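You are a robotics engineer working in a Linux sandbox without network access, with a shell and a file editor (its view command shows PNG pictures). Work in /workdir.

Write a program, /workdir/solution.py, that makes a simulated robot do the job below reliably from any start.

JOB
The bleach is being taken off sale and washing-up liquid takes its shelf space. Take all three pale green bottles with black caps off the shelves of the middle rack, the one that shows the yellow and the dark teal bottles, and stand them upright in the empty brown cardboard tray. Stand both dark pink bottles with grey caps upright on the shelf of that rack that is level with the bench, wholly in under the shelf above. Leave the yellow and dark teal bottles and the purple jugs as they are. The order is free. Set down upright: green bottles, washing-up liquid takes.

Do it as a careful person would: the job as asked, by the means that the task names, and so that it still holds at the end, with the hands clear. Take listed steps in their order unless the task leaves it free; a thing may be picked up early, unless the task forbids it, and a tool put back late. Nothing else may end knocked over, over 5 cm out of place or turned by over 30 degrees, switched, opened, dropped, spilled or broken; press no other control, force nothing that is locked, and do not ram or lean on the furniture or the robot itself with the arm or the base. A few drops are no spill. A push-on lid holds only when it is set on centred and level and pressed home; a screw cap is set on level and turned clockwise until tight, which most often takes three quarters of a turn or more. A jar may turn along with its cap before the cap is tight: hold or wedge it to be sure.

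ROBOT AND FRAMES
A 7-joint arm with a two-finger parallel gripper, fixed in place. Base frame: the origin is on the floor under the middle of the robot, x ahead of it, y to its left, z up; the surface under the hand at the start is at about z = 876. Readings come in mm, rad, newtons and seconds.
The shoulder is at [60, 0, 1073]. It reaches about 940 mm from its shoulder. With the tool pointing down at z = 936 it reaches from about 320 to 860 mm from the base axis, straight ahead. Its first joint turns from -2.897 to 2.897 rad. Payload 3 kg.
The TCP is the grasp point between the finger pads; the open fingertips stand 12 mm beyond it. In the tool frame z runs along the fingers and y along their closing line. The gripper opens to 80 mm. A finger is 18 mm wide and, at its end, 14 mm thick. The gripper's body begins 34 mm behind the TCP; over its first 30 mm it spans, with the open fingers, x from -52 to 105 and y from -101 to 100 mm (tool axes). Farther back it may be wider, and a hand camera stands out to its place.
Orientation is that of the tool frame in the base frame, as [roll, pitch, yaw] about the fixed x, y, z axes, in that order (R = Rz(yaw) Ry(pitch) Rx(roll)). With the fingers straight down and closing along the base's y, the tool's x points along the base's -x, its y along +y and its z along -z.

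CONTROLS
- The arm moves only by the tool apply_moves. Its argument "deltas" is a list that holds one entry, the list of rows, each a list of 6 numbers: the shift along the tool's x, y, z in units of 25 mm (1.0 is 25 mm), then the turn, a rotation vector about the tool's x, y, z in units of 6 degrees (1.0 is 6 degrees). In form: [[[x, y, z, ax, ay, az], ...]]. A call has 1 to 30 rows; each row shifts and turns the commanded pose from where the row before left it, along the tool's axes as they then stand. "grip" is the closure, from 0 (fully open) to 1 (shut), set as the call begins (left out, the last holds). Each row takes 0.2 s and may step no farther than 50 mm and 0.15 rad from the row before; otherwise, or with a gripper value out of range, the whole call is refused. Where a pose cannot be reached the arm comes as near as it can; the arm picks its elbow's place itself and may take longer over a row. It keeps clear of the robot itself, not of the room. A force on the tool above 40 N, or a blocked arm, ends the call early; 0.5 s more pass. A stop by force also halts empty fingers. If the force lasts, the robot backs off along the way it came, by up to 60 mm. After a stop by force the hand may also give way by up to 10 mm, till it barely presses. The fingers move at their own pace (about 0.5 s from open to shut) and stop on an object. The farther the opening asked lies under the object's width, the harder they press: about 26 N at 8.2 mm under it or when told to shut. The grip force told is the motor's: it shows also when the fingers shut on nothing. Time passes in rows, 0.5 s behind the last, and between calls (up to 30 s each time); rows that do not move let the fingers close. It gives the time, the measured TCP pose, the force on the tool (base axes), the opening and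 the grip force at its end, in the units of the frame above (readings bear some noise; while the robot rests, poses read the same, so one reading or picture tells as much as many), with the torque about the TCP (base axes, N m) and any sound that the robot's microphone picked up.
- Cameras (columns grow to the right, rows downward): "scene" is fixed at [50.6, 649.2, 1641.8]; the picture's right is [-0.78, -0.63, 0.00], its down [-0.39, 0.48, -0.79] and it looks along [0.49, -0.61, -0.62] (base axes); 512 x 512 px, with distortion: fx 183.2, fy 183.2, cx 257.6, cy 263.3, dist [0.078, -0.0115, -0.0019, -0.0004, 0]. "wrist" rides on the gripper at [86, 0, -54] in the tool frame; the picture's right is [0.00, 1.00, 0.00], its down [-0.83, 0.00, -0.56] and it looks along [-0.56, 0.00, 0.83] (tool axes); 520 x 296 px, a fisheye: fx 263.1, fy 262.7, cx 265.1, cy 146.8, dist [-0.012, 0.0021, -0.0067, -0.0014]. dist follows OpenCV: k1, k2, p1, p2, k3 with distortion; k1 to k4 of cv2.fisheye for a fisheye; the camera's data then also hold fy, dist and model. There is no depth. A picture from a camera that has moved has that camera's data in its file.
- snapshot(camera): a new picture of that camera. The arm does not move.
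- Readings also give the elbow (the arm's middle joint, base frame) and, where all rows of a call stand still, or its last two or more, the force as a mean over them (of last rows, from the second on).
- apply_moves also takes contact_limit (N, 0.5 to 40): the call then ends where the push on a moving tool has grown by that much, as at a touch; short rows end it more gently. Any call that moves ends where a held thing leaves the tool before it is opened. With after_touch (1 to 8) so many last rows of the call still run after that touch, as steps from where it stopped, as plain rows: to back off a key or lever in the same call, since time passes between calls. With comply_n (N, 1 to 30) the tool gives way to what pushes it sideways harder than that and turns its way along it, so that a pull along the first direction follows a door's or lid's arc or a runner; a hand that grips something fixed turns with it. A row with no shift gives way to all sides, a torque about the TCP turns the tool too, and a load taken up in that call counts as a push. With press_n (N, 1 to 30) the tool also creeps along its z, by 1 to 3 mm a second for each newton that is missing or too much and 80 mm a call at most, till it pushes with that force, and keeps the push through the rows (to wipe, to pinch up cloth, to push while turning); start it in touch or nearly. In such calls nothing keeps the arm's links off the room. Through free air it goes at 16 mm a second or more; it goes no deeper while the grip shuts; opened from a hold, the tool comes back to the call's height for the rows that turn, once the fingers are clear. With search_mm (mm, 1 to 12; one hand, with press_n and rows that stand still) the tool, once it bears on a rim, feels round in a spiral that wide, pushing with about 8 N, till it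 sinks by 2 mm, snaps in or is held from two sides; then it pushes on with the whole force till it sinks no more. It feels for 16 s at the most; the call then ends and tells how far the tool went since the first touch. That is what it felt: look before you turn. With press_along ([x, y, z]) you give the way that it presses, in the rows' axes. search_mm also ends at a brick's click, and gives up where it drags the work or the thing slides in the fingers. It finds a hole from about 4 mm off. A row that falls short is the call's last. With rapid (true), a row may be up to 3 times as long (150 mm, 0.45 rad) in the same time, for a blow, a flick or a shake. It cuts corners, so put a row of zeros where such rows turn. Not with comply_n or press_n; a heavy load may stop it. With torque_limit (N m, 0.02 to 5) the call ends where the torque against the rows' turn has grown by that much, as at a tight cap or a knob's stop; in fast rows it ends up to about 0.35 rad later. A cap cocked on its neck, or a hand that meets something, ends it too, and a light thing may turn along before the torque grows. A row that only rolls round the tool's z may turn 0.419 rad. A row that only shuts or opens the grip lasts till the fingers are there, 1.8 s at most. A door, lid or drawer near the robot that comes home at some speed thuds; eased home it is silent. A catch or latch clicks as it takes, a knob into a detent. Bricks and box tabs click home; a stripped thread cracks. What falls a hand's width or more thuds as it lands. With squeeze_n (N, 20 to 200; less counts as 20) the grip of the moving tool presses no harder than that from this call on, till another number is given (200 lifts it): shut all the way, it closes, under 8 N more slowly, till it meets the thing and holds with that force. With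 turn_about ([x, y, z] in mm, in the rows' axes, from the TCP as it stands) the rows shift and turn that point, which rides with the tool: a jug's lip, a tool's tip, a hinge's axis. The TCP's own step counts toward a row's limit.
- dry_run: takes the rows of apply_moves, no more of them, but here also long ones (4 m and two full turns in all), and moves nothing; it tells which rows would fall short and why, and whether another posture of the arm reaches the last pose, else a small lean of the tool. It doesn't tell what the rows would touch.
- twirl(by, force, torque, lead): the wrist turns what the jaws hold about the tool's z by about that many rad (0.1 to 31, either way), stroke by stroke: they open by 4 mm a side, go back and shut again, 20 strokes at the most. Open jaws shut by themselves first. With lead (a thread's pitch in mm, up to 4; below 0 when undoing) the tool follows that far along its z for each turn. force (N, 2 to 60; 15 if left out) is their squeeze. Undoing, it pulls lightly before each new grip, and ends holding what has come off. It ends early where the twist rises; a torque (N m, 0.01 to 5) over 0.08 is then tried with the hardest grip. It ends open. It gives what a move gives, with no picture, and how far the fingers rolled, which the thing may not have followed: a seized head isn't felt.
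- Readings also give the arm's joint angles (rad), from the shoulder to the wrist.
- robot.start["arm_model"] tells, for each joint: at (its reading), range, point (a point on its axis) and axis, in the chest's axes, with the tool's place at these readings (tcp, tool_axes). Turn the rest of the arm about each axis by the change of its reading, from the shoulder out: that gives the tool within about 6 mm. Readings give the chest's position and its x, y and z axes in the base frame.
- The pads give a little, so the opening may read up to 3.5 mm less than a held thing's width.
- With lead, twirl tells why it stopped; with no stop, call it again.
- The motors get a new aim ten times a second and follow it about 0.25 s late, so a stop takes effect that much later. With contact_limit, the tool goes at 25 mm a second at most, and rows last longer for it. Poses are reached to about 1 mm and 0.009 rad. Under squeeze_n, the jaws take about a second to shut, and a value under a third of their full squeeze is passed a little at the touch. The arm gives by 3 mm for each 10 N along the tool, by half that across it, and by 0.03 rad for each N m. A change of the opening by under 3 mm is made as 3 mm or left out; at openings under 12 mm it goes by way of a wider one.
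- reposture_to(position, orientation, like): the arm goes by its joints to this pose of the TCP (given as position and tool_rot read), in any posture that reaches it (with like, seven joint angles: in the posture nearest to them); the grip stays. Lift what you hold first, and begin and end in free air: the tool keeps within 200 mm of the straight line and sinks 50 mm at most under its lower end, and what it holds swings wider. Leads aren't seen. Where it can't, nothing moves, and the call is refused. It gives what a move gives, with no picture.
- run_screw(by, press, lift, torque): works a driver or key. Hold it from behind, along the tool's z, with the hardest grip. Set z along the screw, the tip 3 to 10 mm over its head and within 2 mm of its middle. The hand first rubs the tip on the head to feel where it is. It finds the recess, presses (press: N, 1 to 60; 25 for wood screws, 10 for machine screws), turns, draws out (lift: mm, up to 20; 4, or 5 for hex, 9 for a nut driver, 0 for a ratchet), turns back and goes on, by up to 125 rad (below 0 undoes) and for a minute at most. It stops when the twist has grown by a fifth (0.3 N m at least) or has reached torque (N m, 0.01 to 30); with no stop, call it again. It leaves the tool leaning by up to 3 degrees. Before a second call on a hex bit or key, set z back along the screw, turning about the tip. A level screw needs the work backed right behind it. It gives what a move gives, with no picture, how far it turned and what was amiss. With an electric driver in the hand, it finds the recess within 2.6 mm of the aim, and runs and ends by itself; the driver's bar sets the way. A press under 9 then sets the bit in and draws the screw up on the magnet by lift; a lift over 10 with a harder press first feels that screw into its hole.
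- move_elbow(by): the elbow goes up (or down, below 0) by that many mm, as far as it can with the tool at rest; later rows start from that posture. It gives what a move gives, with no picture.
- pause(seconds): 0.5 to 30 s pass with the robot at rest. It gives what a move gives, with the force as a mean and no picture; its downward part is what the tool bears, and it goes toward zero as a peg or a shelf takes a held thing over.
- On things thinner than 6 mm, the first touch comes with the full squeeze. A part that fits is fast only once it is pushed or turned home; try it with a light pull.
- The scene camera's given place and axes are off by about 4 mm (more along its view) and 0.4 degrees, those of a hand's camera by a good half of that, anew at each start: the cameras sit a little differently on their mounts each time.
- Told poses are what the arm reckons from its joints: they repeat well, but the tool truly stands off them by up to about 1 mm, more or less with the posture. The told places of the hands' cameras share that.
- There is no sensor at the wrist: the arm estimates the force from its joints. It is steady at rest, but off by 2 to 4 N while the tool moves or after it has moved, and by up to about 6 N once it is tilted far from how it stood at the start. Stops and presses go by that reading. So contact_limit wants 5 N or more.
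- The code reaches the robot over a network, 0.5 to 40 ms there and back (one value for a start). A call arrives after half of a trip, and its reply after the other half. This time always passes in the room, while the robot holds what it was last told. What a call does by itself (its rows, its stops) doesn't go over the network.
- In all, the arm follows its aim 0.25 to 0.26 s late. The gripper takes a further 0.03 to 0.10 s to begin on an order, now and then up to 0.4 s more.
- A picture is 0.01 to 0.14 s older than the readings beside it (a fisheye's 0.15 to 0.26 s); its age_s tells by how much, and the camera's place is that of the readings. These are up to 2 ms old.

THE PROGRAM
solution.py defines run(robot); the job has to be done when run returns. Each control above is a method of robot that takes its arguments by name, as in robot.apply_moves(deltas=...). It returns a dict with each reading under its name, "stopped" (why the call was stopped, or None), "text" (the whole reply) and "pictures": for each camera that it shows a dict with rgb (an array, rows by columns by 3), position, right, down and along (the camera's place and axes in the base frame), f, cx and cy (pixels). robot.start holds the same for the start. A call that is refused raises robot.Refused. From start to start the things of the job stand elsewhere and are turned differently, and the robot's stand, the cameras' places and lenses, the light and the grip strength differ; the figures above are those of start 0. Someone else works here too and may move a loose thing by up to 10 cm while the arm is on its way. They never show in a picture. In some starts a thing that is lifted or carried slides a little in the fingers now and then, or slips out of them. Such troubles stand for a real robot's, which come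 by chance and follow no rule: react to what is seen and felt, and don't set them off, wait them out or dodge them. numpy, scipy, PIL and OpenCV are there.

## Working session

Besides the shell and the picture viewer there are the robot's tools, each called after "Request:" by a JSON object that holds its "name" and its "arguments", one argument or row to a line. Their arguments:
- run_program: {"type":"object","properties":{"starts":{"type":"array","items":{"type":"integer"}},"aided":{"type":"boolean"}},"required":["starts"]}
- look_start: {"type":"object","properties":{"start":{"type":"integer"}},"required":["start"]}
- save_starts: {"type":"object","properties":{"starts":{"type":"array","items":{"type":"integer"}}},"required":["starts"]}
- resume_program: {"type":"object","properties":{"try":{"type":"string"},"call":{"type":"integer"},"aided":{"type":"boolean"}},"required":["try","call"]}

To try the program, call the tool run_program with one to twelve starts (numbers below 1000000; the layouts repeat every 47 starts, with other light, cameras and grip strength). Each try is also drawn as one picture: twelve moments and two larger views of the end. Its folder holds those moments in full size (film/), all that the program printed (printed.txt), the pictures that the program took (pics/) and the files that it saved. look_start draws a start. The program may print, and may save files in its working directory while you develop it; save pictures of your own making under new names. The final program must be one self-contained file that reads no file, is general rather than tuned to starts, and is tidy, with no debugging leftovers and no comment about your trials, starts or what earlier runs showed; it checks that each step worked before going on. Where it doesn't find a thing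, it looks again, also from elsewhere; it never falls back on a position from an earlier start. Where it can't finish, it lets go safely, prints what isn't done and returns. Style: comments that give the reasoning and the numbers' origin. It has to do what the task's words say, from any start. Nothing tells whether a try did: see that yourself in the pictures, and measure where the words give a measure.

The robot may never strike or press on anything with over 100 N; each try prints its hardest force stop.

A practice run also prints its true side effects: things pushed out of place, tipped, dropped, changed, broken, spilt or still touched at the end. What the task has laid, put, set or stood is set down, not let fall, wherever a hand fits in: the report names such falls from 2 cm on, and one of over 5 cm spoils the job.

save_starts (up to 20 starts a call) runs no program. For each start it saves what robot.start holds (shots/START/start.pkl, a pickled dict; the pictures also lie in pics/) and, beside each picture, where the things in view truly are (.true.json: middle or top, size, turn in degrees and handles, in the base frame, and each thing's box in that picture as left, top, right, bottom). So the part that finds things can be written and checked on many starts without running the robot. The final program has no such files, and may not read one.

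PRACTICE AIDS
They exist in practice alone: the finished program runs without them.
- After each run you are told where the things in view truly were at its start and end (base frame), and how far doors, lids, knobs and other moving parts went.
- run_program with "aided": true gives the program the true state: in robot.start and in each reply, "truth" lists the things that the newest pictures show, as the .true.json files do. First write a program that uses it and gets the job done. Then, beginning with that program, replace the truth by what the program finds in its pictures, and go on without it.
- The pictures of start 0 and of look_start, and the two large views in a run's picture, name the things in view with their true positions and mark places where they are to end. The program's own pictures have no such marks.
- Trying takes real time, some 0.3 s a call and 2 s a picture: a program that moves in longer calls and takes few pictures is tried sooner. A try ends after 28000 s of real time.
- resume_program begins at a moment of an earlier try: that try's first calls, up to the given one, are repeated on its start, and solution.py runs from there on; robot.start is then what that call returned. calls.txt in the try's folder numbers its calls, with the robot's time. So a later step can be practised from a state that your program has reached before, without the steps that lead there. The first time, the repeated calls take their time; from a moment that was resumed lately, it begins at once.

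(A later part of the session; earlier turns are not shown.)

```bash
cd /workdir && cat src/f_job.py
```

```text
# ------------------------------------------------------------------ the job
OPEN = 62.0  # mm between the pads: 15 on either side of a cap
LIFT = 9.0  # a bottle is taken up, and is brought to its place, this far above the surface
# The bottles are taken by their caps: the bodies leave only 5 mm a side in the open jaws, and at cap height the
# hand passes over the shoulders of other goods. Under a shelf the fingers must point nearly level. The camera
# goes below the hand, where there is more room.
PITCHES = np.radians([4, 10, 16, 22, 29, 37, 50, 65, 85])


def grip_axes(pitches, rolls=(0.0,)):
    return np.array([tool_axes(0.0, pitch) @ Rot.from_euler("z", roll).as_matrix() for pitch in pitches for roll in rolls])


def moved_tool(q, by):
    p, R = tool_pose(q)
    return solve_ik(p + by, R, q, spare=0.04)


def unrolled(q, steps=12):
    """The path that turns the closing line level, about the fingers' own axis."""
    p, R = tool_pose(q)
    roll, path = np.arctan2(R[2, 1], -R[2, 0]), [q]
    for f in np.arange(1, steps + 1) / steps:
        path.append(solve_ik(p, R @ Rot.from_euler("z", -f * roll).as_matrix(), path[-1], spare=0.04)[0][0])


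class Job:
    def __init__(self, robot):
        self.arm = Arm(robot)
        self.scene = Scene(np.array(robot.start["pictures"]["scene"]["position"]))
        self.eyes = Eyes(robot, self.scene)

    # -------------------------------------------------------------- looking around
    def go(self, goals):
        """With an empty hand to one of these postures; False if no path is found."""
        space = Space(self.scene.solids(), self.arm.width)
        path = find_path(space, self.arm.q, goals, wanted=14)
        if path is not None:
            self.arm.follow(space, path)
        return path is not None

    def view(self, places, yaw, dip):
        """Take a picture from the first of these camera places that can be reached, looking along yaw and down
        by dip. The camera looks 34 degrees to the side of the fingers."""
        space = Space(self.scene.solids(), self.arm.width)
        R = tool_axes(yaw, dip + np.radians(34))
        for place in places:
            point = place - R @ CAMERA_AT
            q, miss = solve_ik(point, R, self.arm.q, spare=0.2)
            if miss[0] > 1 or space.gap(q)[0] < 30 or abs(q[0, 2]) > 1.2:
                q, gap, _ = postures_at(space, point, R, any_yaw=False)
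                q = q[gap >= max(min(gap.max(initial=0), 30), 20)][:2]
            if self.go(q):
                self.eyes.look()
                return True
        return False

    def survey_room(self):
        """Round the base, down at the bench and then level at the racks."""
        if self.arm.p[2] < 1280:  # clear of whatever stands on the bench
            self.arm.check(self.arm.shift((1280 - self.arm.p[2]) * UP, 30))
        for yaw in np.radians([-75, -25, 25, 75]):
            self.view([np.r_[SHOULDER[:2] + r * unit(yaw), z] for z in (1380, 1430) for r in (260, 300, 220)], yaw, np.radians(52))
        for yaw in np.radians([50, 0, -50]):
            self.view([np.r_[r * unit(yaw), z] for z in (1400, 1340) for r in (320, 280)], yaw, np.radians(8))

    def survey_shelves(self):
        rack = self.scene.rack
        own = rack.to_own(SHOULDER)[1]
        for z, dip, sides in ((1170, 20, (-400, -130, 130, 400)), (1470, 12, (330, 0, -330))):
            for v in sides:
                places = [rack.point(u, v + f * (own - v), z) for u, f in ((-230, 0), (-280, 0.2), (-200, 0.4), (-330, 0.4))]
                self.view(places, rack.yaw + np.clip((v - own) / 2500 - v / 1800, -0.3, 0.3), np.radians(dip))

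    # -------------------------------------------------------------- choosing a move
    def grasps(self, thing, axes, *without):
        """Postures with the open fingers round the cap, their clearance there and lifted, and their axes' number."""
        space = Space(self.scene.solids(thing, *without), OPEN)
        q, _, aim = postures_at(space, thing.grip_point() + LIFT / 2 * UP, axes)
        if len(q) == 0:
            return q, np.zeros(0), aim
        (low, miss_low), (high, miss_high) = moved_tool(q, -LIFT / 2 * UP), moved_tool(q, LIFT / 2 * UP)
        return low, np.where(miss_low + miss_high < 1, np.minimum(space.gap(low), space.gap(high)), -99), aim

    def free_spots(self, thing, spots, room):
        """Those of the spots (x, y, z of the foot) where the bottle would stand this clear of everything else."""
        others = Space([s for s in self.scene.solids(thing) if s[6] < BENCH + 100 < s[7] + 90], 0).solids[:-len(ROBOT_SOLIDS)]
        centres = spots[:, None] + 100 * UP
        return spots[solid_gap(others, centres, np.array([0, 35, 100.0])).min(1) > room]

    def final_spots(self, thing):
        if thing.kind == "green":  # two rows of three, 14 mm from the walls and 24 from each other
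            x, y = np.meshgrid([-97, 0, 97], [-47, 47])
            return self.free_spots(thing, self.scene.tray.point(x.ravel(), y.ravel(), BENCH + TRAY_WALL), 10)
        u, v = np.meshgrid([85, 180], np.arange(-425, 426, 25))
        spots = self.free_spots(thing, self.scene.rack.point(u.ravel(), v.ravel(), BENCH), 22)
        chosen = []
        for spot in spots[np.argsort(norm(spots - SHOULDER))]:
            if all(norm(spot - other) > 45 for other in chosen):
                chosen.append(spot)
        return np.reshape(chosen[:12], (-1, 3))

    def resting_spots(self, thing):
        """Open places about an arm's easy reach away, where a bottle can be taken again with any pitch."""
        u, v = np.meshgrid([-330, -260, -190, -120, -60, 60], np.arange(-560, 561, 70))
        spots = self.scene.rack.point(u.ravel(), v.ravel(), BENCH)
        reach = norm((spots - SHOULDER)[:, :2])
        spots = self.free_spots(thing, spots[(reach > 480) & (reach < 740)], 60)
        if self.scene.tray:
            spots = spots[(np.abs(self.scene.tray.to_own(spots)) > TRAY_HALF).any(1)]
        spots = spots[norm(spots[:, :2] - thing.xy) > 80]
        return spots[np.argsort(norm(spots[:, :2] - thing.xy))[:8]]

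    def plan(self, thing, spots, axes, least, later):
        """A grasp, the spot and the postures over it, with this much clearance and with paths between them.
        later: grasps of the other bottles, which the bottle in its new place should leave free."""
        q, gap, aim = self.grasps(thing, axes)
        best = np.array([gap[aim == k].max(initial=-99) for k in range(len(axes))])
        usable = [k for k in np.argsort(-np.minimum(best, 20) - 0.01 * np.arange(len(axes))) if best[k] >= least]
        usable = usable[:3] + usable[3:][-1:]
        if not usable or len(spots) == 0:
            return None
        kinds, places = (n.ravel() for n in np.meshgrid(usable, np.arange(len(spots))))
        hand = Space(self.scene.solids(thing), OPEN)
        ends, room, pair = postures_at(hand, spots[places] + (GRIP_HEIGHT[thing.kind] + LIFT) * UP, axes[kinds], tries=40)
        if len(ends) == 0:
            return None
        down, miss = moved_tool(ends, -LIFT * UP)
        room = np.where(miss < 1, np.minimum(room, hand.gap(down)), -99)
        for i in np.flatnonzero((np.abs(axes[kinds[pair], 2, 1]) > 0.05) & (room > least)):
            room[i] = min(room[i], least_gap(hand, unrolled(ends[i])))
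        worth = np.zeros(len(spots))
        for n, spot in enumerate(spots):
            there = Space(Thing(thing.kind, spot[:2], spot[2]).solids(), OPEN)
            for other, other_gap in later:
                kept = np.minimum(other_gap, there.gap(other)).max()
                worth[n] -= 3 * np.clip(min(other_gap.max(), 20) - kept, 0, 25)
            if any(other.kind == thing.kind and other is not thing for other in self.scene.pending()):
                left = np.minimum(room, there.gap(ends)) >= 12
                worth[n] += 3 * min(len(set(places[pair[left]]) - {n}), 3)
        room[worth[places[pair]] < -2 * (20 - least)] = -99
        score = np.minimum(best[kinds[pair]], 20) + np.minimum(room, 20) + worth[places[pair]]
        score[room < least] = -np.inf
        # Each pitch is tried with its best end postures, then with any; a short carry counts for more than room.
        found = []
        for slack in (4, 15):
            for k in sorted(usable, key=lambda k: -score[kinds[pair] == k].max(initial=-np.inf)):
                fit = (kinds[pair] == k) & (score > score.max() - slack) & (score > -np.inf)
                starts = q[(aim == k) & (gap >= max(least, min(best[k], 20) - slack))]
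                loaded = Space(self.scene.solids(thing), 31, thing.as_load(axes[k]))
                carry = find_path(loaded, moved_tool(starts, LIFT * UP)[0], ends[fit], 80) if fit.any() else None
                if carry is not None:
                    end = norm(ends - carry[-1]).argmin()
                    found.append((len(carry) / 5 - score[end] - 2 * min(least_gap(loaded, carry), 8), end, carry))
                    if len(carry) < 90:
                        break
            if found and min(len(f[2]) for f in found) < 130:
                break
        for _, end, carry in sorted(found, key=lambda f: f[0]):
            approach = find_path(Space(self.scene.solids(), OPEN), self.arm.q, moved_tool(carry[:1], -LIFT * UP)[0])
            if approach is not None:
                n = pair[end]
                print("plan", thing.kind, self.scene.rack.to_own(thing.xy).round(), thing.z, "up", axes[kinds[n]][2].round(2), "gaps", best[kinds[n]].round(), room[end].round(), "to", self.scene.rack.to_own(spots[places[n]]).round(), "worth", worth[places[n]].round(), "len", len(approach), len(carry), len(found))
                return thing, approach, spots[places[n]], carry
        return None

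    def choose(self):
        """The next move. Deep bottles go first, while the bench is still clear for the forearm; a bottle that cannot
        go straight to its place is set down where it can be taken afresh."""
        scene = self.scene
        pending = sorted(scene.pending(), key=lambda t: (t.kind == "pink", t.z >= UPPER, -norm(t.xy - SHOULDER[:2])))
        level = grip_axes(PITCHES)
        rolled = grip_axes(PITCHES[:4], np.radians([-12, 12])), grip_axes(PITCHES[:4], np.radians([-22, 22])), grip_axes(PITCHES[:4], np.radians([-32, 32])), grip_axes(PITCHES[:4], np.radians([-40, 40]))
        needs = {}
        for thing in pending:
            if scene.rack.to_own(thing.xy)[0] > 0:
                for axes in (level[:6], *rolled):
                    q, gap, _ = self.grasps(thing, axes, *pending)
                    if gap.max(initial=0) > 4:
                        needs[thing] = q, gap, axes
                        break
        for least in (12, 4):
            for thing in pending:
                later = [need[:2] for other, need in needs.items() if other is not thing]
                shelved = scene.rack.to_own(thing.xy)[0] > 0
                if shelved and thing not in needs:
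                    continue
                move = None
                if shelved and len(needs[thing][2]) == 8:
                    for axes in rolled:
                        move = move or self.plan(thing, self.resting_spots(thing), axes, 4, later)
                else:
                    axes = level[:6] if shelved or thing.kind == "pink" else level
                    move = self.plan(thing, self.final_spots(thing), axes, least, later)
                    if move is None and least < 12 and thing.moves < 3:
                        move = self.plan(thing, self.resting_spots(thing), level[:6] if shelved else level, least, later)
                if move:
                    return move
        return None

    # -------------------------------------------------------------- making it
    def reach(self, thing, path):
        """Bring the fingers round the cap, with a fresh look at the bottle on the way and at the end.
        False if it no longer stands where the move was planned for."""
        arm, planned = self.arm, thing.xy.copy()
        for before in (260, 130, 60, 0, 0):
            left = np.r_[np.cumsum(norm(np.diff(tool_pose(path)[0], axis=0))[::-1])[::-1], 0]
            stop = int(np.argmax(left <= before))
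            if before and left[0] < before + 40:
                continue
            space = Space(self.scene.solids(), OPEN)
            arm.follow(space, path[:stop + 1])
            seen = self.eyes.check(thing)
            if norm(thing.xy - planned) > 15:
                return False
            miss = thing.grip_point() - tool_pose(path[-1])[0]
            if before == 0 and norm(miss) < 2.5:
                return True
            path = path[max(0, min(stop, len(path) - 2)):]
            path = moved_tool(path, np.linspace(0, 1, len(path))[:, None] ** 0.5 * miss)[0]
        return False

    def take(self, thing):
        arm = self.arm
        arm.grip(0)
        if not 26 < arm.width < 36:
            raise Trouble(f"the fingers closed to {arm.width:.0f} mm, not on the cap")
        arm.holding = thing.kind
        thing.moves += 1
        arm.check(arm.shift(LIFT * UP, 3))

    def put(self, thing, spot, planned):
        arm = self.arm
        loaded = Space(self.scene.solids(thing), 31, thing.as_load(arm.R))
        goal = loaded.level(planned[-1:])[0]
        path = polish(loaded, np.vstack([arm.q, planned[1:]]), 4, 9)
        if least_gap(loaded, path) < 2:
            path = find_path(loaded, arm.q, goal)
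            if path is None:
                raise Trouble("no way to the bottle's place")
        arm.follow(loaded, path)
        self.eyes.note("over")
        if abs(arm.R[2, 1]) > 0.05:
            arm.follow(loaded, unrolled(arm.q))
            self.eyes.note("unrolled")
        reply = arm.shift(-(LIFT + 6) * UP, 2, contact_limit=6)
        self.eyes.note("down")
        arm.holding = None
        thing.xy, thing.z = arm.p[:2].copy(), spot[2]
        arm.grip(OPEN)
        self.eyes.note("open")

    def work(self):
        self.arm.grip(80)
        self.survey_room()
        self.eyes.find_rack()
        self.survey_shelves()
        self.arm.grip(OPEN)
        for _ in range(12):
            move = self.choose()
            if move is None:
                break
            thing, approach, spot, carry = move
            try:
                if self.reach(thing, approach):
                    self.take(thing)
                    self.eyes.note("lifted")
                    self.put(thing, spot, carry)
                else:
                    print("moved")
            except Trouble as why:
                print("TROUBLE", why)
                self.eyes.note("trouble")
                break
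        print("pending", [(t.kind, self.scene.rack.to_own(t.xy).round()) for t in self.scene.pending()])


def run(robot):
    Job(robot).work()
```

```bash
cd /workdir && cat src/d1_picture.py
```

```text
# ------------------------------------------------------------------ pictures
# Colours as (warm, green) = ((R - B) / 2, G - (R + B) / 2) of the channels' logarithms, which shade does not
# change; the room's grey is (0, 0). Then their spread, how much darker than usual they can be (the pale bottles'
# mirror images in the shelves are darker), and whose they are. Bodies come first, then labels.
COLOURS = [
    (0.00, 0.17, 0.03, -0.8, "green"), (0.27, -0.46, 0.07, -1.6, "pink"), (0.32, 0.04, 0.035, -1.6, "tray"),
    (-0.03, -0.12, 0.03, -0.05, "purple"), (0.13, 0.07, 0.025, -0.05, "purple"),
    (0.85, 0.42, 0.14, -1.6, "yellow"), (0.36, 0.39, 0.07, -1.6, "yellow"),
    (-0.52, 0.44, 0.10, -1.6, "teal"), (-0.30, 0.30, 0.05, -1.6, "teal"), (0.03, 0.29, 0.03, -1.6, "teal"),
    (0.02, 0.00, 0.035, -9, "grey"), (-0.10, 0.00, 0.035, -9, "grey"), (-0.07, 0.07, 0.03, -9, "grey"),
    (-0.16, 0.13, 0.035, -9, "grey"),
]
FAR = 9999.0


class Picture:
    def __init__(self, data, balls):
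        """balls: centres and radii of the robot's parts, which hide what lies behind them."""
        self.lens, self.position = data, np.array(data["position"])
        self.axes = np.array([data["right"], data["down"], data["along"]])
        self.fisheye = data["model"] == "fisheye"
        logs = np.log(cv2.GaussianBlur(data["rgb"].astype(np.float32), (0, 0), 0.8) + 4)
        r, g, b = logs.transpose(2, 0, 1)
        self.light, self.tint = logs.mean(2), np.dstack([(r - b) / 2, g - (r + b) / 2])
        self.rays = self.pixel_rays()
        self.open = self.rays @ self.axes[2] > (np.cos(1.06) if self.fisheye else 0)  # the fisheye's corners are black
        for centre, radius in balls:
            self.open &= ~self.cone(centre, radius + 4)
        self.shares, self.depths = {}, {}
        self.clear_light = np.where(self.full_size(self.open), self.light, np.nan)

    def pixel_rays(self):
        """The directions of every second pixel of every second row."""
        c = self.lens
        K = np.array([[c["f"], 0, c["cx"]], [0, c["fy"], c["cy"]], [0, 0, 1]])
        grid = np.stack(np.meshgrid(*(np.arange(0.5, n, 2) for n in self.light.shape[::-1])), -1)
        flat = (cv2.fisheye if self.fisheye else cv2).undistortPoints(grid.reshape(-1, 1, 2), K, np.array(c["dist"]))
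        rays = np.c_[flat[:, 0], np.ones(len(flat))] @ self.axes
        return np.float32(rays / norm(rays)[:, None]).reshape(*grid.shape[:2], 3)

    def remount(self, shift, turn):
        """Correct the camera's place and axes by a shift and a turn, both in its own axes. The turn is about the
        fingertips, 100 mm ahead, so that it leaves them where they were seen."""
        turn = Rot.from_rotvec(turn @ self.axes).as_matrix().T
        self.position = self.position + shift @ self.axes + 100 * (self.axes[2] - self.axes[2] @ turn)
        self.axes, self.rays, self.depths = self.axes @ turn, self.rays @ np.float32(turn), {}

    def cone(self, centre, radius):
        to = np.float32(centre - self.position)
        return self.rays @ to > (np.sqrt(to @ to - radius ** 2) if norm(to) > radius else -FAR)

    def full_size(self, layer):
        return cv2.resize(np.float32(layer), self.light.shape[::-1], interpolation=cv2.INTER_NEAREST)

    def pixels(self, points):
        """Column and row of points in the room; outside the picture for those behind the camera."""
        c, k = self.lens, np.float32(self.lens["dist"])
        x, y, z = np.moveaxis(np.float32(points - self.position) @ np.float32(self.axes.T), -1, 0)
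        r = np.sqrt(x * x + y * y) + 1e-6
        angle = np.minimum(np.arctan2(r, z), 1.4 if self.fisheye else 1.15)
        if self.fisheye:
            t = angle ** 2
            scale = angle * (1 + t * (k[0] + t * (k[1] + t * (k[2] + t * k[3])))) / r
            x, y = x * scale, y * scale
        else:
            x, y = x * np.tan(angle) / r, y * np.tan(angle) / r
            t = x * x + y * y
            scale = 1 + t * (k[0] + t * (k[1] + t * k[4])) + 2 * (k[2] * y + k[3] * x)
            x, y = x * scale + k[3] * t, y * scale + k[2] * t
        return x * np.float32(c["f"]) + np.float32(c["cx"]), y * np.float32(c["fy"]) + np.float32(c["cy"])

    def sample(self, layer, points):
        """The layer's values at these points of the room (n, m, 3); zero outside the picture."""
        return cv2.remap(layer, *self.pixels(points), cv2.INTER_LINEAR)

    def classify(self, cast, usual):
        """Each pixel's share in each kind, given the camera's colour cast and usual brightness. Gloss pales a colour,
        so its spread is wider towards grey; grain makes the colour of dark pixels less sure."""
        warm, green = np.moveaxis(self.tint - np.float32(cast), -1, 0)
        grain = 0.25 * np.exp(-2 * self.light)
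        odds = {}
        for a, b, spread, darkest, kind in COLOURS:
            size = float(np.hypot(a, b))
            across, along = spread ** 2 + grain, spread ** 2 + grain + (0.2 * size) ** 2
            off = ((warm * b - green * a) / size) ** 2 / across + ((warm * a + green * b) / size - size) ** 2 / along
            odds[kind] = odds.get(kind, 0) + np.exp(-off / 2) / np.sqrt(across * along) * (self.light > usual + darkest)
        total = sum(odds.values()) + 1.0
        self.shares = {kind: np.float16(value / total) for kind, value in odds.items()}

    def depth(self, solids):
        """How far each ray runs before it meets one of the solids, each taken as an eight-sided prism."""
        depth = np.full(self.open.shape, FAR, np.float32)
        for one in solids:
            if one not in self.depths:
                x, y, yaw, hx, hy, r, foot, top = one
                middle, turns = np.array([x, y, (foot + top) / 2]), np.arange(4) * np.pi / 4
                some = np.flatnonzero(self.cone(middle, norm(np.array([hx, hy, (top - foot) / 2]))))
                sides = np.vstack([np.c_[unit(yaw + turns).T, np.zeros(4)], UP])
                half = np.r_[np.abs(unit(turns)).T @ [hx - r, hy - r] + r, (top - foot) / 2][:, None]
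                rate = np.float32(sides) @ self.rays.reshape(-1, 3)[some].T + 1e-9
                at, span = np.float32(sides @ (middle - self.position))[:, None] / rate, np.float32(half) / np.abs(rate)
                enter = (at - span).max(0)
                hit = (enter > 0) & (enter < (at + span).min(0))
                self.depths[one] = np.int32(some[hit]), enter[hit]
            some, enter = self.depths[one]
            depth.flat[some] = np.minimum(depth.flat[some], enter)
        return depth


def climb(score, start, steps, rounds):
    """The best place near start, and its score: a grid round the best so far, which shrinks once its middle wins."""
    grid = np.indices([3] * len(steps)).reshape(len(steps), -1).T - 1.0
    best, steps = np.array(start, float), np.array(steps, float)
    for _ in range(8 * rounds):
        values = score(best + grid * steps)
        if values.max() > values[len(grid) // 2]:
            best = best + grid[values.argmax()] * steps
            continue
        steps, rounds = steps / 2, rounds - 1
        if rounds == 0:
            break
    return best, values.max()


def peaks(score, size):
    """The indices of a map's local maxima, best first."""
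    found = np.argwhere(score == ndimage.maximum_filter(score, size))
    return [tuple(i) for i in found[np.argsort(-score[tuple(found.T)])]]


def beside_edges(edges, span, count):
    """Points along straight edges (one end, other end, way to the brighter side): first all those on the brighter
    side, then their partners."""
    first, last, across = np.array(edges, float).transpose(1, 0, 2)
    along = first[:, None] + np.linspace(0, 1, count)[:, None] * (last - first)[:, None]
    return np.stack([along + span * across[:, None], along - span * across[:, None]]).reshape(1, -1, 3)


def step_score(picture, layer, points):
    light = picture.sample(layer, points).reshape(len(points), 2, -1)
    return np.tanh(np.where(light.min(1) > 1, light[:, 0] - light[:, 1], 0) / 0.3).sum(1)


# The wrist camera's right, down and along in the tool's axes, and the edges between the open fingers' light metal
# and dark pads, on the side that faces it.
CAMERA_AXES = np.array([[0, 1, 0], [-0.8262, 0, -0.5634], [-0.5634, 0, 0.8262]])
FINGER_EDGES = [edge for s in (-1, 1) for edge in (((9, s * 51, 8.3), (9, s * 49.1, -3.8), (0, s, 0)),
                                                   ((9, s * 47.9, -6.3), (9, s * 39.6, -14.2), (0, s * 0.7, -0.7)))]


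def mount_error(pictures):
    """Where the wrist camera truly sits, against its told place and in its own axes, from where it sees the fingers."""
    view, light = pictures[0], np.mean([picture.light for picture in pictures], 0)
    own = (beside_edges(FINGER_EDGES, 0.6, 16) - CAMERA_AT) @ CAMERA_AXES.T

    def score(errors):
        return step_score(view, 1 + light / 3, view.position + (own - errors[:, None]) @ view.axes)

    errors = np.indices((17, 17, 7)).reshape(3, -1).T * [0.8, 0.8, 2] - [6.4, 6.4, 6]
    return climb(score, errors[score(errors).argmax()], [0.4, 0.4, 1], 3)[0]


# Straight edges of the rack and its bench in the rack's axes. The decks' lips are lighter than the shade under
# them, the floor and the wall than the steel, and where two racks' posts meet there is a dark seam.
BENCH_FRONT, BENCH_END = -397.0, -781.0
LEVEL_EDGES = [((0, -400, z), (0, 400, z), (0, 0, way)) for z, way in ((1218, 1), (1251, -1), (1582, 1))] + [
    ((u, -v, BENCH), (u, v, BENCH), (way, 0, 0))
    for u, v, way in ((BENCH_FRONT, 750, -1), (BENCH_FRONT, 400, -1), (2, 480, -1), (377, 480, 1))]
CROSS_EDGES = [((0, side * v, BENCH + 20), (0, side * v, 1330), (0, side * way, 0)) for side in (-1, 1)
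               for v, way in ((496, 1), (535, -1), (541, 1))] + [
    ((BENCH_FRONT, BENCH_END, BENCH), (0, BENCH_END, BENCH), (0, -1, 0))]


def fit_rack(pictures):
    """The rack's front that lays its edges best on the pictures' edges, or None if none fits well. Poses are the
    rack's yaw and the base's u and v; the level edges give the first two, whatever the third."""
    def score(poses, edges=LEVEL_EDGES + CROSS_EDGES, span=3, count=40):
        own = beside_edges(edges, span, count)
        u, v = own[..., 0] - poses[:, 1:2], own[..., 1] - poses[:, 2:3]
        c, s = np.cos(poses[:, :1]), np.sin(poses[:, :1])
        points = np.stack([c * u - s * v, s * u + c * v, own[..., 2] + 0 * u], -1)
        return sum(step_score(picture, picture.clear_light, points) for picture in pictures)

    grid = np.stack(np.meshgrid(np.radians(np.arange(-90, 90, 0.75)), np.arange(-900, -430, 5), 0), -1)[:, :, 0]
    rough = np.array([score(row, LEVEL_EDGES, 7, 24) for row in grid])
    fits = []
    for peak in peaks(rough, 3)[:30]:
        pose = climb(lambda p: score(np.c_[p, 0 * p[:, 0]], LEVEL_EDGES, 4), grid[peak][:2], [0.007, 3], 2)[0]
        poses = np.array([[*pose, v] for v in np.arange(-BAY, BAY, 3)])
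        fits.append(climb(score, poses[score(poses, CROSS_EDGES, 3, 16).argmax()], [0.005, 3, 3], 2))
    (yaw, u, v), best = max(fits, key=lambda fit: fit[1])
    return Plan2D(Plan2D((0, 0), yaw).to_base([-u, -v]), yaw) if best > 200 else None


def refine_rack(pictures, rack):
    """The rack's front again, together with the camera's small turn on its mount. Turns count as mm at 500 mm."""
    own = beside_edges(LEVEL_EDGES + CROSS_EDGES, 2.5, 80)[0]

    def misfit(x):
        points = Plan2D(rack.xy + x[:2], rack.yaw + x[2] / 500).point(*own.T)
        turned = [points - np.cross(x[3:] @ p.axes / 500, points - p.position - 100 * p.axes[2]) for p in pictures]
        return x[3:] @ x[3:] / 2 - sum(step_score(p, p.clear_light, at[None])[0] for p, at in zip(pictures, turned))

    x = minimize(misfit, np.zeros(6), method="Nelder-Mead",
                 options={"initial_simplex": 2 * np.eye(7, 6, -1), "xatol": 0.1, "fatol": 0.5}).x
    return Plan2D(rack.xy + x[:2], rack.yaw + x[2] / 500), x[3:] / 500
```

```bash
cd /workdir && cat src/d2_things.py dev/t7.py dev/pv.py dev/build.py dev/data.py
```

```text
# ------------------------------------------------------------------ finding things
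# The coloured part of each kind, foot to neck: height, half depth, half width, shift to the left, and how much
# a wrong colour counts there (little on a pale label). Then how square the section is (2 is round).
OUTLINES = {
    "green": ([(0, 30, 30, 0, 1), (8, 35, 35, 0, 1), (18, 35, 35, 0, 1), (22, 35, 35, 0, -1), (76, 35, 35, 0, -1),
               (80, 35, 35, 0, 1), (90, 35, 35, 0, 1), (100, 33, 33, 0, 1), (110, 30, 30, 0, 1), (122, 32.5, 32.5, 0, 1), (140, 34, 34, 0, 1),
               (155, 32, 32, 0, 1), (165, 28.5, 28.5, 0, 1), (175, 23.5, 23.5, 0, 1), (185, 16, 16, 0, 1)], 2),
    "pink": ([(0, 30, 30, 0, 1), (6, 33, 33, 0, 1), (22, 33, 33, 0, 1), (26, 33, 33, 0, 0.1), (108, 33, 33, 0, 0.1),
              (122, 33, 33, 0, 1), (140, 30, 30, 0, 1), (160, 23.5, 23.5, 0, 1), (180, 16.5, 16.5, 0, 1),
              (192, 14, 14, 0, 1)], 2),
    "purple": ([(0, 26, 55, 0, 1), (8, 29, 58.5, 0, 1), (22, 29, 58.5, 0, 1), (28, 29, 58.5, 0, 0.2), (162, 29, 58.5, 0, 0.2),
                (170, 29, 58.5, 0, 1), (185, 29, 58.5, 0, 1), (200, 28, 54, 0, 1), (212, 25, 44, 2, 1),
                (222, 17, 22, 5, 1)], 3.5),
    "yellow": ([(0, 21, 35, 0, 1), (8, 23, 37.5, 0, 1), (195, 23, 37.5, 0, 1), (208, 18, 20, 0, 1)], 3.5),
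    "teal": ([(0, 23, 44, 0, 1), (10, 25, 47, 0, 0.4), (115, 25, 47, 0, 0.4), (135, 24, 37, 9, 0.4), (164, 18, 19, 21, 0.4)], 3.5),
    "tray": ([(0, 150, 100, 0, 1), (60, 150, 100, 0, 1), (60.1, 1, 1, 0, 1)], 40),
}


@functools.lru_cache(None)
def skin(kind, spacing):
    """A kind's surface in patches of about this size: their middles, their outward areas and their weights."""
    rows, power = np.array(OUTLINES[kind][0], float), OUTLINES[kind][1]
    along = np.r_[0, np.cumsum(norm(np.diff(rows[:, [0, 2]], axis=0)))]
    at = np.linspace(0, along[-1], int(along[-1] / spacing) + 2)
    z, a, b, left, weight = (np.interp(at, along, column)[:, None] for column in rows.T)
    c, s = unit(np.linspace(0, 2 * np.pi, 8 * int(0.4 * (a + b).max() / spacing + 1) + 1))
    out = (np.abs(c) ** power + np.abs(s) ** power) ** (-1 / power)
    mesh = np.stack([a * c * out, b * s * out + left, z + 0 * c], -1)
    middles = (mesh[1:, 1:] + mesh[1:, :-1] + mesh[:-1, 1:] + mesh[:-1, :-1]) / 4
    areas = np.cross(mesh[1:, 1:] - mesh[:-1, :-1], mesh[1:, :-1] - mesh[:-1, 1:]) / 2
    return middles.reshape(-1, 3), areas.reshape(-1, 3), ((weight[1:] + weight[:-1]) / 2 + 0 * c[1:]).ravel()


class Evidence:
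    """What some pictures say for and against a thing of one kind at any place, given all else that is known."""

    def __init__(self, scene, pictures, kind, *without):
        self.kind, self.layers, self.facing = kind, [], scene.rack.yaw
        others = [thing for thing in scene.things if thing not in without]
        for picture in pictures:
            # Pixels that belong to a thing of the same kind say nothing for one more; hidden ones say nothing at all.
            taken = picture.depth([s for thing in others if thing.kind == kind for s in thing.solids()]) < FAR
            depth = picture.depth(scene.screens() + [s for thing in others for s in thing.solids()]) * picture.open
            share = np.float32(picture.shares[kind])
            self.layers.append((picture, np.dstack([share * picture.full_size(~taken), 1 - share, picture.full_size(depth)])))

    def weigh(self, poses, z, spacing):
        """For each pose (x, y, yaw), the pixels of its outline that have the kind's colour and that have not."""
        middles, areas, weights = skin(self.kind, spacing)
        turns = Rot.from_euler("z", poses[:, 2:]).as_matrix().transpose(0, 2, 1)
        points = np.float32(middles @ turns + np.c_[poses[:, :2], np.full(len(poses), z)][:, None])
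        areas, pro, con = np.float32(areas @ turns), 0, 0
        for picture, layer in self.layers:
            back = np.float32(picture.position) - points
            distance = np.sqrt(np.einsum("nmk,nmk->nm", back, back))
            seen = picture.sample(layer, points)
            size = (np.maximum(np.einsum("nmk,nmk->nm", back, areas), 0) * picture.lens["f"] ** 2 / distance ** 3
                    * (seen[..., 2] > distance - 10))
            pro = pro + (size * seen[..., 0]) @ (weights >= 0)
            con = con + (size * seen[..., 1]) @ np.maximum(weights, 0) + (size * seen[..., 0]) @ np.maximum(-weights, 0)
        return pro, con

    def score(self, poses, z, spacing):
        batches = np.array_split(poses, len(poses) * len(skin(self.kind, spacing)[0]) // 100000 + 1)
        return np.concatenate([np.subtract(*self.weigh(batch, z, spacing)) for batch in batches])

    def fit(self, pose, z, step=8.0):
        """The best pose near this one, the pixels that speak for it and their share of all that were seen."""
        fine = 8.0 if self.kind == "tray" else 5.0
        if self.kind in GRIP_HEIGHT:
            pose = np.r_[climb(lambda xy: self.score(np.c_[xy, 0 * xy[:, 0]], z, fine), pose[:2], [step, step], 5)[0], 0]
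        else:
            # The turn of other goods hardly shows in their outlines; they are stood facing the front, give or take.
            liking = 0 if self.kind == "tray" else 0.4 * self.weigh(pose[None], z, 8.0)[0]
            pose = climb(lambda poses: self.score(poses, z, 8.0) - liking * (poses[:, 2] - self.facing) ** 2, pose,
                         [step, step, step / 100], 4)[0]
        (pro,), (con,) = self.weigh(pose[None], z, fine)
        return pose, pro, pro / (pro + con + 1)


def search_things(scene, pictures, kind, spots, z, most):
    """Add up to so many things of this kind that stand at height z near some of the spots (a grid of x, y).
    Returns how many were added."""
    yaws = np.radians(np.arange(0, 180, 15)) if kind == "tray" else [scene.rack.yaw]
    poses = np.concatenate([np.dstack([spots, np.full(spots.shape[:2], yaw)])[:, :, None] for yaw in yaws], 2)
    evidence = Evidence(scene, pictures, kind)
    rough = evidence.score(poses.reshape(-1, 3), z, 45.0 if kind == "tray" else 26.0).reshape(poses.shape[:3])
    added = 0
    for peak in peaks(rough, 5)[:12]:
        if added >= most or rough[peak] <= 0:
            break
        if evidence.score(poses[peak][None], z, 13.0)[0] > 0:
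            pose, pixels, share = evidence.fit(poses[peak], z)
            if share > 0.6 and pixels > 300 and all(
                    norm(other.xy - pose[:2]) > 45 or other.z != z or "tray" in (kind, other.kind) for other in scene.things):
                scene.things.append(Thing(kind, pose[:2], z, pose[2]))
                evidence, added = Evidence(scene, pictures, kind), added + 1
    return added


def refit(scene, pictures, thing, step=8.0):
    pose, pixels, share = Evidence(scene, pictures, thing.kind, thing).fit(np.r_[thing.xy, thing.yaw], thing.z, step)
    thing.xy, thing.yaw = pose[:2], pose[2]
    return pixels, share


WANTED = {"green": 3, "pink": 2, "tray": 1}


def find_things(scene, pictures):
    """Things in front are found first; with them known, those that they half hide stand out in the next round."""
    def grid(u0, u1, v0, v1, step):
        return scene.rack.to_base(np.stack(np.meshgrid(np.arange(u0, u1, step), np.arange(v0, v1, step)), -1))

    shelf = grid(25, RACK_DEPTH - 25, 25 - POST_INSIDE, POST_INSIDE - 25, 15)
    places = [(kind, shelf, z) for kind in ("teal", "yellow", "purple", "green") for z in (BENCH, UPPER)]
    places += [("pink", grid(BENCH_FRONT, 20, BENCH_END, 900, 15), BENCH), ("tray", grid(BENCH_FRONT + 60, -60, -680, 800, 35), BENCH)]
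    for _ in range(3):
        added = 0
        for kind, spots, z in places:
            most = WANTED.get(kind, 20) - len(scene.of_kind(kind))
            added += most > 0 and search_things(scene, pictures, kind, spots, z, most)
        if not added:
            break
        for thing in scene.things:
            refit(scene, pictures, thing)


def find_cards(scene, pictures):
    """The price cards, by the yellow rim that hangs below a deck's lip in most pictures that show the place."""
    cards, v = [], np.arange(-POST_INSIDE, POST_INSIDE, 4)
    for deck in DECKS[:2]:
        points = scene.rack.point(-1, v[:, None], deck - np.arange(LIP, CARD_DROP + 4, 2))
        votes = 0
        for picture in pictures:
            seen = picture.sample(picture.full_size(picture.open), points).min(1) > 0.5
            votes = votes + seen * np.sign(picture.sample(np.float32(picture.shares["yellow"]), points).max(1) - 0.5)
        runs = ndimage.find_objects(ndimage.label(ndimage.binary_closing(votes > 0, np.ones(7)))[0])
        cards += [(v[run][0] - 3, v[run][-1] + 3, deck) for run in runs if len(v[run]) > 12]
    return cards


def find_clutter(scene, pictures):
    """Boxes round whatever else lies on the bench: the space through which no picture shows the bare, dark top."""
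    rack, known = scene.rack, scene.screens() + [s for thing in scene.things for s in thing.solids()]
    u, v, z = np.meshgrid(np.arange(BENCH_FRONT + 20, -5, 10), np.arange(-600, 601, 10), BENCH + np.arange(14, 320, 10), indexing="ij")
    points = rack.point(u, v, z).reshape(-1, z.shape[2], 3)
    free = busy = False
    for picture in pictures:
        top = picture.sample(picture.light, points[:, :1])
        if (top > 1).sum() > 200:
            bare = np.float32(picture.shares["grey"]) * (picture.light < np.median(top[top > 1]) + 0.3)
            depth = picture.full_size(picture.depth(known) * picture.open)
            seen = picture.sample(np.dstack([cv2.erode(bare, np.ones((5, 5))), bare, depth]), points)
            free = free | (seen[..., 0] > 0.5) & (seen[..., 2] > norm(points - picture.position))
            busy = busy | (seen[..., 1] < 0.5) & (seen[..., 2] > FAR - 1)
    height = 10 * np.cumprod(busy & ~free, 1).sum(1).reshape(u.shape[:2])
    patches = ndimage.label(ndimage.binary_opening(height > 0, np.ones((4, 4))))[0]
    clutter = []
    for n, part in enumerate(ndimage.find_objects(patches)):
        own = height[patches == n + 1]  # seen from above, a low thing's middle looks higher than it is
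        top = 320 if np.median(own) > 80 else max(np.median(own), 40)
        clutter.append(rack.box(u[part].min() - 5, u[part].max() + 5, v[part].min() - 5, v[part].max() + 5, BENCH, BENCH + top))
    # Clear things do not show this way, so the back of the bench beside the rack is kept out of as far as can be.
    for side in (-1, 1):
        places = [rack.to_own(thing.xy) for thing in scene.of_kind("pink")]
        edge = max([610] + [side * v + 55 for u, v in places if u > -230])
        clutter.append(rack.box(-170, 0, side * edge, side * 1200, BENCH, BENCH + 300))
    return clutter
from pv import *
GOODS=[('purple',71.5,-167,876,-8),('teal',77.5,183,876,-6),('yellow',50,386,876,4),('yellow',263,192,876,0),('yellow',275,375,876,0),
('purple',52.5,-348,1250,-8),('purple',259,-350,1250,-4),('purple',266,-142,1250,0),('yellow',56,102,1250,2),('teal',46.5,239,1250,-3),('teal',56,369,1250,-4),('teal',265,82,1250,0),('teal',280,250,1250,0),('teal',245,410,1250,0)]
NAMES={'bleach bottle':'green','washing-up liquid bottle':'pink','tray':'tray'}
def truths(V):
    a,o,u,v=rackframe(V); R=Plan2D(o[:2],a); T=[Thing(k,R.to_base([x+7.5,y]),z,a+np.radians(w)) for k,x,y,z,w in GOODS]
    for vv in V:
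        for t in vv['truth']:
            if t['name'] in NAMES:
                c=t.get('centre') or t['top']; th=Thing(NAMES[t['name']],c[:2],1250. if c[2]>1250 else 876.,np.radians(t['yaw']))
                if not any(x.kind==th.kind and x.z==th.z and norm(x.xy-th.xy)<20 for x in T): T.append(th)
    return R,T
def prepare(run):
    V=survey(run); n=len(V)-7; P=pics(V); e=mount_error(P[:n]); R,T=truths(V)
    for p in P: p.remount(e,np.zeros(3))
    sc=Scene(np.zeros(3)); sc.rack,turn=refine_rack(P,R)
    cast=np.median([np.median(p.tint[::4,::4],(0,1)) for p in P],0)
    mid=np.median([np.median(p.light) for p in P])
    for p in P: p.remount(np.zeros(3),turn); p.classify(cast,mid)
    sc.cards=find_cards(sc,P)
    return V,P,R,T,sc,(e,turn),(cast,mid)
if __name__=='__main__':
  E={}
  for run in runs(sys.argv[1]):
    V,P,R,T,sc,e,cast=prepare(run); t=time.time(); find_things(sc,P); t=time.time()-t; msg=''
    C=find_clutter(sc,P)[:-2]; msg+=f'{len(sc.cards)} '+str([int(c[7]-876) for c in C])
    for th in sc.things:
        px,sh=refit(sc,P,th,1)
        m=[x for x in T if x.kind==th.kind and x.z==th.z and norm(x.xy-th.xy)<35]
        if not m: msg+=f' GHOST {th.kind} {R.to_own(th.xy).round()} {th.z} {px:.0f} {sh:.2f}'; continue
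        T.remove(m[0]); d=R.to_own(th.xy)-R.to_own(m[0].xy); dy=0 if th.kind in GRIP_HEIGHT else (np.degrees(th.yaw-m[0].yaw)+90)%180-90
        E.setdefault((th.kind,)+(() if th.kind in WANTED else (th.z,*(R.to_own(m[0].xy)+.01).round())),[]).append([*d,dy,px,sh])
        if th.kind in WANTED and norm(d)>6: msg+=f' {th.kind} {R.to_own(th.xy).round()} {d.round(1)} {sh:.2f}'
    print(run,round(t,1),msg.replace(', ',','),[('MISSED',x.kind,*R.to_own(x.xy).round().tolist(),x.z) for x in T] or '',flush=True)
  np.set_printoptions(suppress=True)
  for k,v in sorted(E.items()): v=np.array(v); print(' '.join(str(x) for x in k),len(v),v.mean(0).round(2),v.std(0)[:3].round(1),'min',v.min(0)[3:].round(2))
# offline access to saved views as Picture objects
from data import *
import build,time; build.build('/workdir/dev/solp.py')
from solp import *
def finger_balls(c,opening):
    R=np.array([c[k] for k in('right','down','along')]).T@CAMERA_AXES; p=c['position']-R@CAMERA_AT
    return [(p+R@[0,s*(opening/2+y),zz],r) for y,zz,r in FINGER_BALLS for s in(-1,1)]
def pics(V,opening=80,e=np.zeros(3)):
    out=[]
    for v in V:
        c=v['pictures']['wrist']; A=np.array([c[k] for k in('right','down','along')])
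        out.append(Picture(dict(c,position=c['position']+e@A),finger_balls(c,opening)))
    return out
def survey(run): return views(run)[:15 if run[:3]>='012' else 14]
import glob,sys
def build(out='/workdir/sol.py',aided=False):
    fs=sorted(glob.glob('/workdir/src/*.py'))
    if aided: fs=[f for f in fs if '/d' not in f]+['/workdir/dev/aided_eyes.py']
    open(out,'w').write('\n\n'.join(open(f).read() for f in fs))
if __name__=='__main__':
    build(sys.argv[1] if len(sys.argv)>1 else '/workdir/sol.py', 'aided' in sys.argv)
import pickle,glob,sys,re
sys.path[:0]=['/workdir/dev','/workdir']
import numpy as np,cv2
from mont import mont
def views(run,tags=None):
    out=[]
    for f in sorted(glob.glob(f'/workdir/runs/{run}/v*.pkl')):
        v=pickle.load(open(f,'rb')); v['n']=int(f[-7:-4])
        if tags is None or v['tag'] in tags: out.append(v)
    return out
def runs(pat='*'):
    return sorted({f.split('/')[-2] for f in glob.glob(f'/workdir/runs/{pat}/v001.pkl')})
def startof(run): return int(run.split('start')[1])
def rackframe(V):
    sh=[t for v in V for t in v['truth'] if t['name']=='centre rack third shelf'][0]
    a=np.radians(sh['yaw']+90); u=np.array([np.cos(a),np.sin(a),0]); v=np.array([-u[1],u[0],0])
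    return a,np.array([*sh['top'][:2],0])-u*(367/2+7.5),u,v
```

```bash
cd /workdir && cat dev/aided_eyes.py dev/fake.py dev/truthworld.py dev/t9.py; ls runs | head -80; ls shots | wc -l; cat start0/pics/000_wrist.json start0/pics/000_scene.json
```

```text
# development only: Eyes that read the practice truth
import pickle,builtins,os
def print(*a,**k): builtins.print(*a,file=_LOG,flush=True)
_read=Arm.read; _last={}
def _spy(self,r):
    out=_read(self,r); _last['q']=self.q; _last['w']=self.width
    for t in r.get('truth',[]):
        if t['name'] in ('bleach bottle','washing-up liquid bottle') and self.holding and norm(np.array(t['centre'])-self.p+100*UP)<60:
            rel=np.array(t['centre'])-self.p
            if norm(rel-_last.get('rel',rel*0))>2.5: print('     held t',r.get('clock'),'rel',rel.round(),'tilt',t['tilt'],'w',self.width,'p',self.p.round())
            _last['rel']=rel
    return out
Arm.read=_spy
GOODS=[('purple',71.5,-167,876,-8),('teal',77.5,183,876,-6),('yellow',50,386,876,4),('yellow',263,192,876,0),('yellow',263,366,876,0),
('purple',52.5,-348,1250,-8),('purple',259,-350,1250,-4),('purple',266,-142,1250,0),('yellow',56,102,1250,2),('teal',46.5,239,1250,-3),('teal',56,369,1250,-4),('teal',262,80,1250,0),('teal',262,230,1250,0),('teal',262,380,1250,0)]
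NAMES={'bleach bottle':'green','washing-up liquid bottle':'pink'}
class Eyes:
    def __init__(self,robot,scene):
        self.robot,self.scene,self.log,self.shelf=robot,scene,[],None
        self.take(robot.start,'start')
    def take(self,r,tag):
        sc=self.scene
        self.log.append(dict(tag=tag,pictures=r.get('pictures'),truth=r['truth'],q=_last.get('q'),w=_last.get('w')))
        if r.get('pictures'): pickle.dump(self.log[-1],open('v%03d.pkl'%len(self.log),'wb'))
        self.seen=[]
        for t in r['truth']:
            if t['name']=='centre rack third shelf': self.shelf=t
            if t['name']=='tray':
                new=Plan2D(t['top'][:2],np.radians(t['yaw']))
                if sc.tray and norm(new.xy-sc.tray.xy)>3: print('TRAY MOVED',tag,sc.tray.xy,new.xy)
                sc.tray=new
            if t['name'] in NAMES:
                k=NAMES[t['name']]; xy=np.array(t['centre'][:2]); z=1250. if t['centre'][2]>1250 else 876.
                if tag in('lifted','over','unrolled','down','open','trouble'): self.seen.append(t); continue
                same=[x for x in sc.of_kind(k) if abs(x.z-z)<50]
                near=min(same,key=lambda x:norm(x.xy-xy),default=None)
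                full=len(sc.of_kind(k))>=(3 if k=='green' else 2)
                if near is not None and (full or norm(near.xy-xy)<30):
                    if norm(near.xy-xy)>6: print('MOVED',tag,k,near.xy.round(),xy,'camera at',r['pictures']['wrist']['position'])
                    near.xy=xy
                else: sc.things.append(Thing(k,xy,z))
    def look(self,tag='look'):
        self.take(self.robot.snapshot(camera='wrist'),tag)
    def find_rack(self):
        sh=self.shelf; a=np.radians(sh['yaw']+90); u,v=unit(a),unit(a+np.pi/2); o=np.array(sh['top'][:2])-u*367/2
        sc=self.scene; sc.rack=rack=Plan2D(o-7.5*u,a)
        sc.things+=[Thing(k,o+a_*u+b*v,z,a+np.radians(y)) for k,a_,b,z,y in GOODS]
        sc.cards=[(-470,-368,1250),(322,426,1250),(-368,-266,1613),(165,267,1613)]
        sc.clutter=[rack.box(-112,-52,-742,-628,876,1146),rack.box(-95,-20,-215,-125,876,908),rack.box(-160,-30,540,700,876,1010),rack.box(-250,-20,800,1000,876,1050)]
    def check(self,thing):
        self.look('check'); return True
    def note(self,tag):
        if tag in('lifted','trouble'): self.look(tag)
        r=self.robot.pause(seconds=.5); p=np.array(r['position'])
        if tag not in('lifted','trouble'): self.take(r,tag)
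        if tag=='trouble': self.take(self.robot.snapshot(camera='scene'),tag); print(self.seen)
        t=min(self.seen,key=lambda t:norm(np.array(t['centre'])-p+100*UP),default=None)
        print('  ',tag,'t',r['clock'],'p',p,'w',r['grip_width'],'F',r['wrist_force'],t and (np.round(np.array(t['centre'])-p).tolist(),t['tilt'],t['foot_top_z'][0]))
# kinematic stand-in for the robot, to try the logic offline
from truthworld import *
import time,traceback,sol,faulthandler,signal; faulthandler.register(signal.SIGTERM,chain=True)
class Fake:
    class Refused(Exception): pass
    def __init__(s,n):
        s.d,s.rack,s.goods,s.green,s.pink,s.tray,s.cards,s.clutter=truth(n)
        s.q=np.array(s.d['joint angles']); s.w=80.; s.held=None; s.t=0; s.calls=0; s.worst=99; s.swings=0
        s.start=s.reply(); s.start['pictures']={}
        s.start['pictures']=s.d['pictures']
    def truth(s):
        o=s.rack.to_base([7.5+183.5,0])
        T=[dict(name='centre rack third shelf',top=[*o,876],yaw=np.degrees(s.rack.yaw)-90),dict(name='tray',top=[*s.tray.xy,880],yaw=np.degrees(s.tray.yaw))]
        return T+[dict(name='bleach bottle' if t.kind=='green' else 'washing-up liquid bottle',centre=[*t.xy,t.z+100],tilt=0,foot_top_z=[t.z,0]) for t in s.green+s.pink]
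    def reply(s):
        p,R=tool_pose(s.q)
        return {'joint angles':s.q.tolist(),'position':p.round(1).tolist(),'tool_rot':Rot.from_matrix(R).as_euler('xyz').tolist(),'grip_width':s.w,'wrist_force':[0,0,-5.5 if s.held else 0],'stopped':None,'truth':s.truth(),'clock':round(s.t,1),'text':''}
    def snapshot(s,camera): return s.reply()
    def pause(s,seconds): return s.reply()
    def audit(s,Q):
        S=rack_solids(s.rack,s.cards)+tray_solids(s.tray)+s.clutter+[x for t in s.goods+s.green+s.pink if t is not s.held for x in t.solids()]
        g=Space(S,s.w).gap(np.array(Q)).min()
        if g<3:
            sp=Space(S,s.w); n,b,k,d=sp.near(sp.centres(*frames(np.array(Q))),10); i=d.argmin() if len(d) else None
            print('   CLOSE',g.round(1),i is not None and (sp.link[b[i]],sp.local[b[i]],s.rack.to_own(sp.solids[k[i]][:2]).round(),sp.solids[k[i]][4:].round(),d[i].round(1)))
        s.worst=min(s.worst,g)
    def reposture_to(s,position,orientation,like):
        s.q=solve_ik(np.array(position),Rot.from_euler('xyz',orientation).as_matrix(),np.array(like),spare=0)[0][0]; s.t+=1; s.swings+=1; s.audit([s.q]); return s.reply()
    def apply_moves(s,deltas,grip=None,contact_limit=None,**k):
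        p,R=tool_pose(s.q); s.calls+=1; stopped=None
        assert 1<=len(deltas[0])<=30
        if grip is not None:
            s.w=80*(1-grip); s.held=None
            for t in s.green+s.pink:
                if s.w<30 and norm(t.grip_point()-p)<8: s.held=t; s.w=29.; s.floor=None
        Q=[]
        for r in np.array(deltas[0]):
            assert norm(r[:3])*25<=50 and norm(r[3:])*np.radians(6)<=.15,r
            p=p+R@r[:3]*25; R=R@Rot.from_rotvec(r[3:]*np.radians(6)).as_matrix()
            q,miss=solve_ik(p,R,s.q,spare=0.0); s.q=q[0]; s.t+=.2; Q.append(s.q)
            if s.held:
                s.held.xy=p[:2].copy(); s.held.z=p[2]-GRIP_HEIGHT[s.held.kind]
                floor=880 if (abs(s.tray.to_own(p))<TRAY_HALF).all() else 876
                if contact_limit and s.held.z<=floor+.5: stopped='force'; break
            if miss[0]>2: break
        s.t+=.5; s.audit(Q)
        r=s.reply(); r['stopped']=stopped; return r
if __name__=='__main__':
  import os; 
  for n in map(int,sys.argv[1:]):
    print('== start',n); f=Fake(n); t0=time.time()
    sol.Eyes.note=lambda *a:None; sol.pickle=type('P',(),{'dump':staticmethod(lambda *a:None)})
    os.chdir('/tmp')
    try: run(f)
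    except Exception: traceback.print_exc()
    os.chdir('/workdir')
    print('== done',n,'sim %.0f s'%f.t,'calls',f.calls,'swings',f.swings,'worst %.1f'%f.worst,'cpu %.0f'%(time.time()-t0),flush=True)
import sys; sys.path.insert(0,'/workdir'); 
from sol import *
import tab
GOODS=[('purple',71.5,-167,876,-8),('teal',77.5,183,876,-6),('yellow',50,386,876,4),('yellow',263,192,876,0),('yellow',263,366,876,0),
('purple',52.5,-348,1250,-8),('purple',259,-350,1250,-4),('purple',266,-142,1250,0),('yellow',56,102,1250,2),('teal',46.5,239,1250,-3),('teal',56,369,1250,-4),('teal',262,80,1250,0),('teal',262,230,1250,0),('teal',262,380,1250,0)]
def truth(s):
    d,T=tab.load(s)
    if s==25: a=np.pi/4; u=unit(a); v=unit(a+np.pi/2); o=np.array([399,635])-56*u-102*v
    else: a,o,u,v=tab.rack(T)
    rack=Plan2D(o-7.5*u,a)
    goods=[Thing(k,o+a_*u+b*v,z,a+np.radians(y)) for k,a_,b,z,y in GOODS]
    green=[Thing('green',t['centre'][:2],t['foot_top_z'][0]) for t in T if t['name']=='bleach bottle']
    pink=[Thing('pink',t['centre'][:2],876.) for t in T if t['name']=='washing-up liquid bottle']
    t=[t for t in T if t['name']=='tray'][0]; tray=Plan2D(t['top'][:2],np.radians(t['yaw']))
    cards=[(-470,-368,1250),(322,426,1250),(-368,-266,1613),(165,267,1613)]
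    clutter=[rack.box(-112,-52,-742,-628,876,1146),rack.box(-95,-20,-215,-125,876,908),rack.box(-160,-30,540,700,876,1010),rack.box(-250,-20,800,1000,876,1050)]
    return d,rack,goods,green,pink,tray,cards,clutter
from t7 import *
ims=[]
for a in sys.argv[1:]:
    run,k,idx=a.split(':'); V,P,R,T,sc,e,cast=prepare(run); s=1
    for i in map(int,idx.split(',')):
        p=P[i]; im=(255*(V[i]['pictures']['wrist']['rgb']/255)**.6).astype(np.uint8); sh=np.repeat(np.uint8(p.shares[k]*200)[...,None],3,2)
        for th in T:
            if th.kind==k:
                m,a_,w=skin(th.kind,1.0); x,y=p.pixels(np.c_[th.to_base(m[:,:2]),m[:,2]+th.z][None]); M=np.zeros((296,520),np.uint8); x=(x[0]+.5).astype(int); y=(y[0]+.5).astype(int); ok=(x>=0)&(x<520)&(y>=0)&(y<296); M[y[ok],x[ok]]=1
                M=cv2.morphologyEx(M,cv2.MORPH_CLOSE,np.ones((5,5))); b=M>cv2.erode(M,np.ones((3,3))); im[b]=sh[b]=[255,0,0]
        ims+=[im[::-1,::-1,::-1].copy(),sh[::-1,::-1,::-1].copy()]
mont(ims,'pics/t.png',4,.78,1)
003_start6
004_start6
005_start6
006_start6
007_start6
008_start6
009_start6
010_start3
010_start7
010_start9
011_start0
011_start1
011_start10
011_start13
011_start14
011_start4
011_start5
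011_start6
012_start11
012_start12
012_start15
012_start16
012_start17
012_start19
012_start2
012_start21
012_start23
012_start27
012_start36
012_start8
36
{"position": [185.9, -198.9, 1515.8], "right": [0.002, 1.0, -0.0006], "down": [0.8274, -0.0013, 0.5617], "along": [0.5617, -0.0016, -0.8274], "f": 263.1, "cx": 265.1, "cy": 146.8, "fy": 262.7, "dist": [-0.012, 0.0021, -0.0067, -0.0014], "model": "fisheye", "age_s": 0.167}{"position": [50.6, 649.2, 1641.8], "right": [-0.7792, -0.6268, 0.0], "down": [-0.3872, 0.4813, -0.7864], "along": [0.4929, -0.6128, -0.6177], "f": 183.2, "cx": 257.6, "cy": 263.3, "fy": 183.2, "dist": [0.078, -0.0115, -0.0019, -0.0004, 0], "model": "radial", "age_s": 0.093}
```

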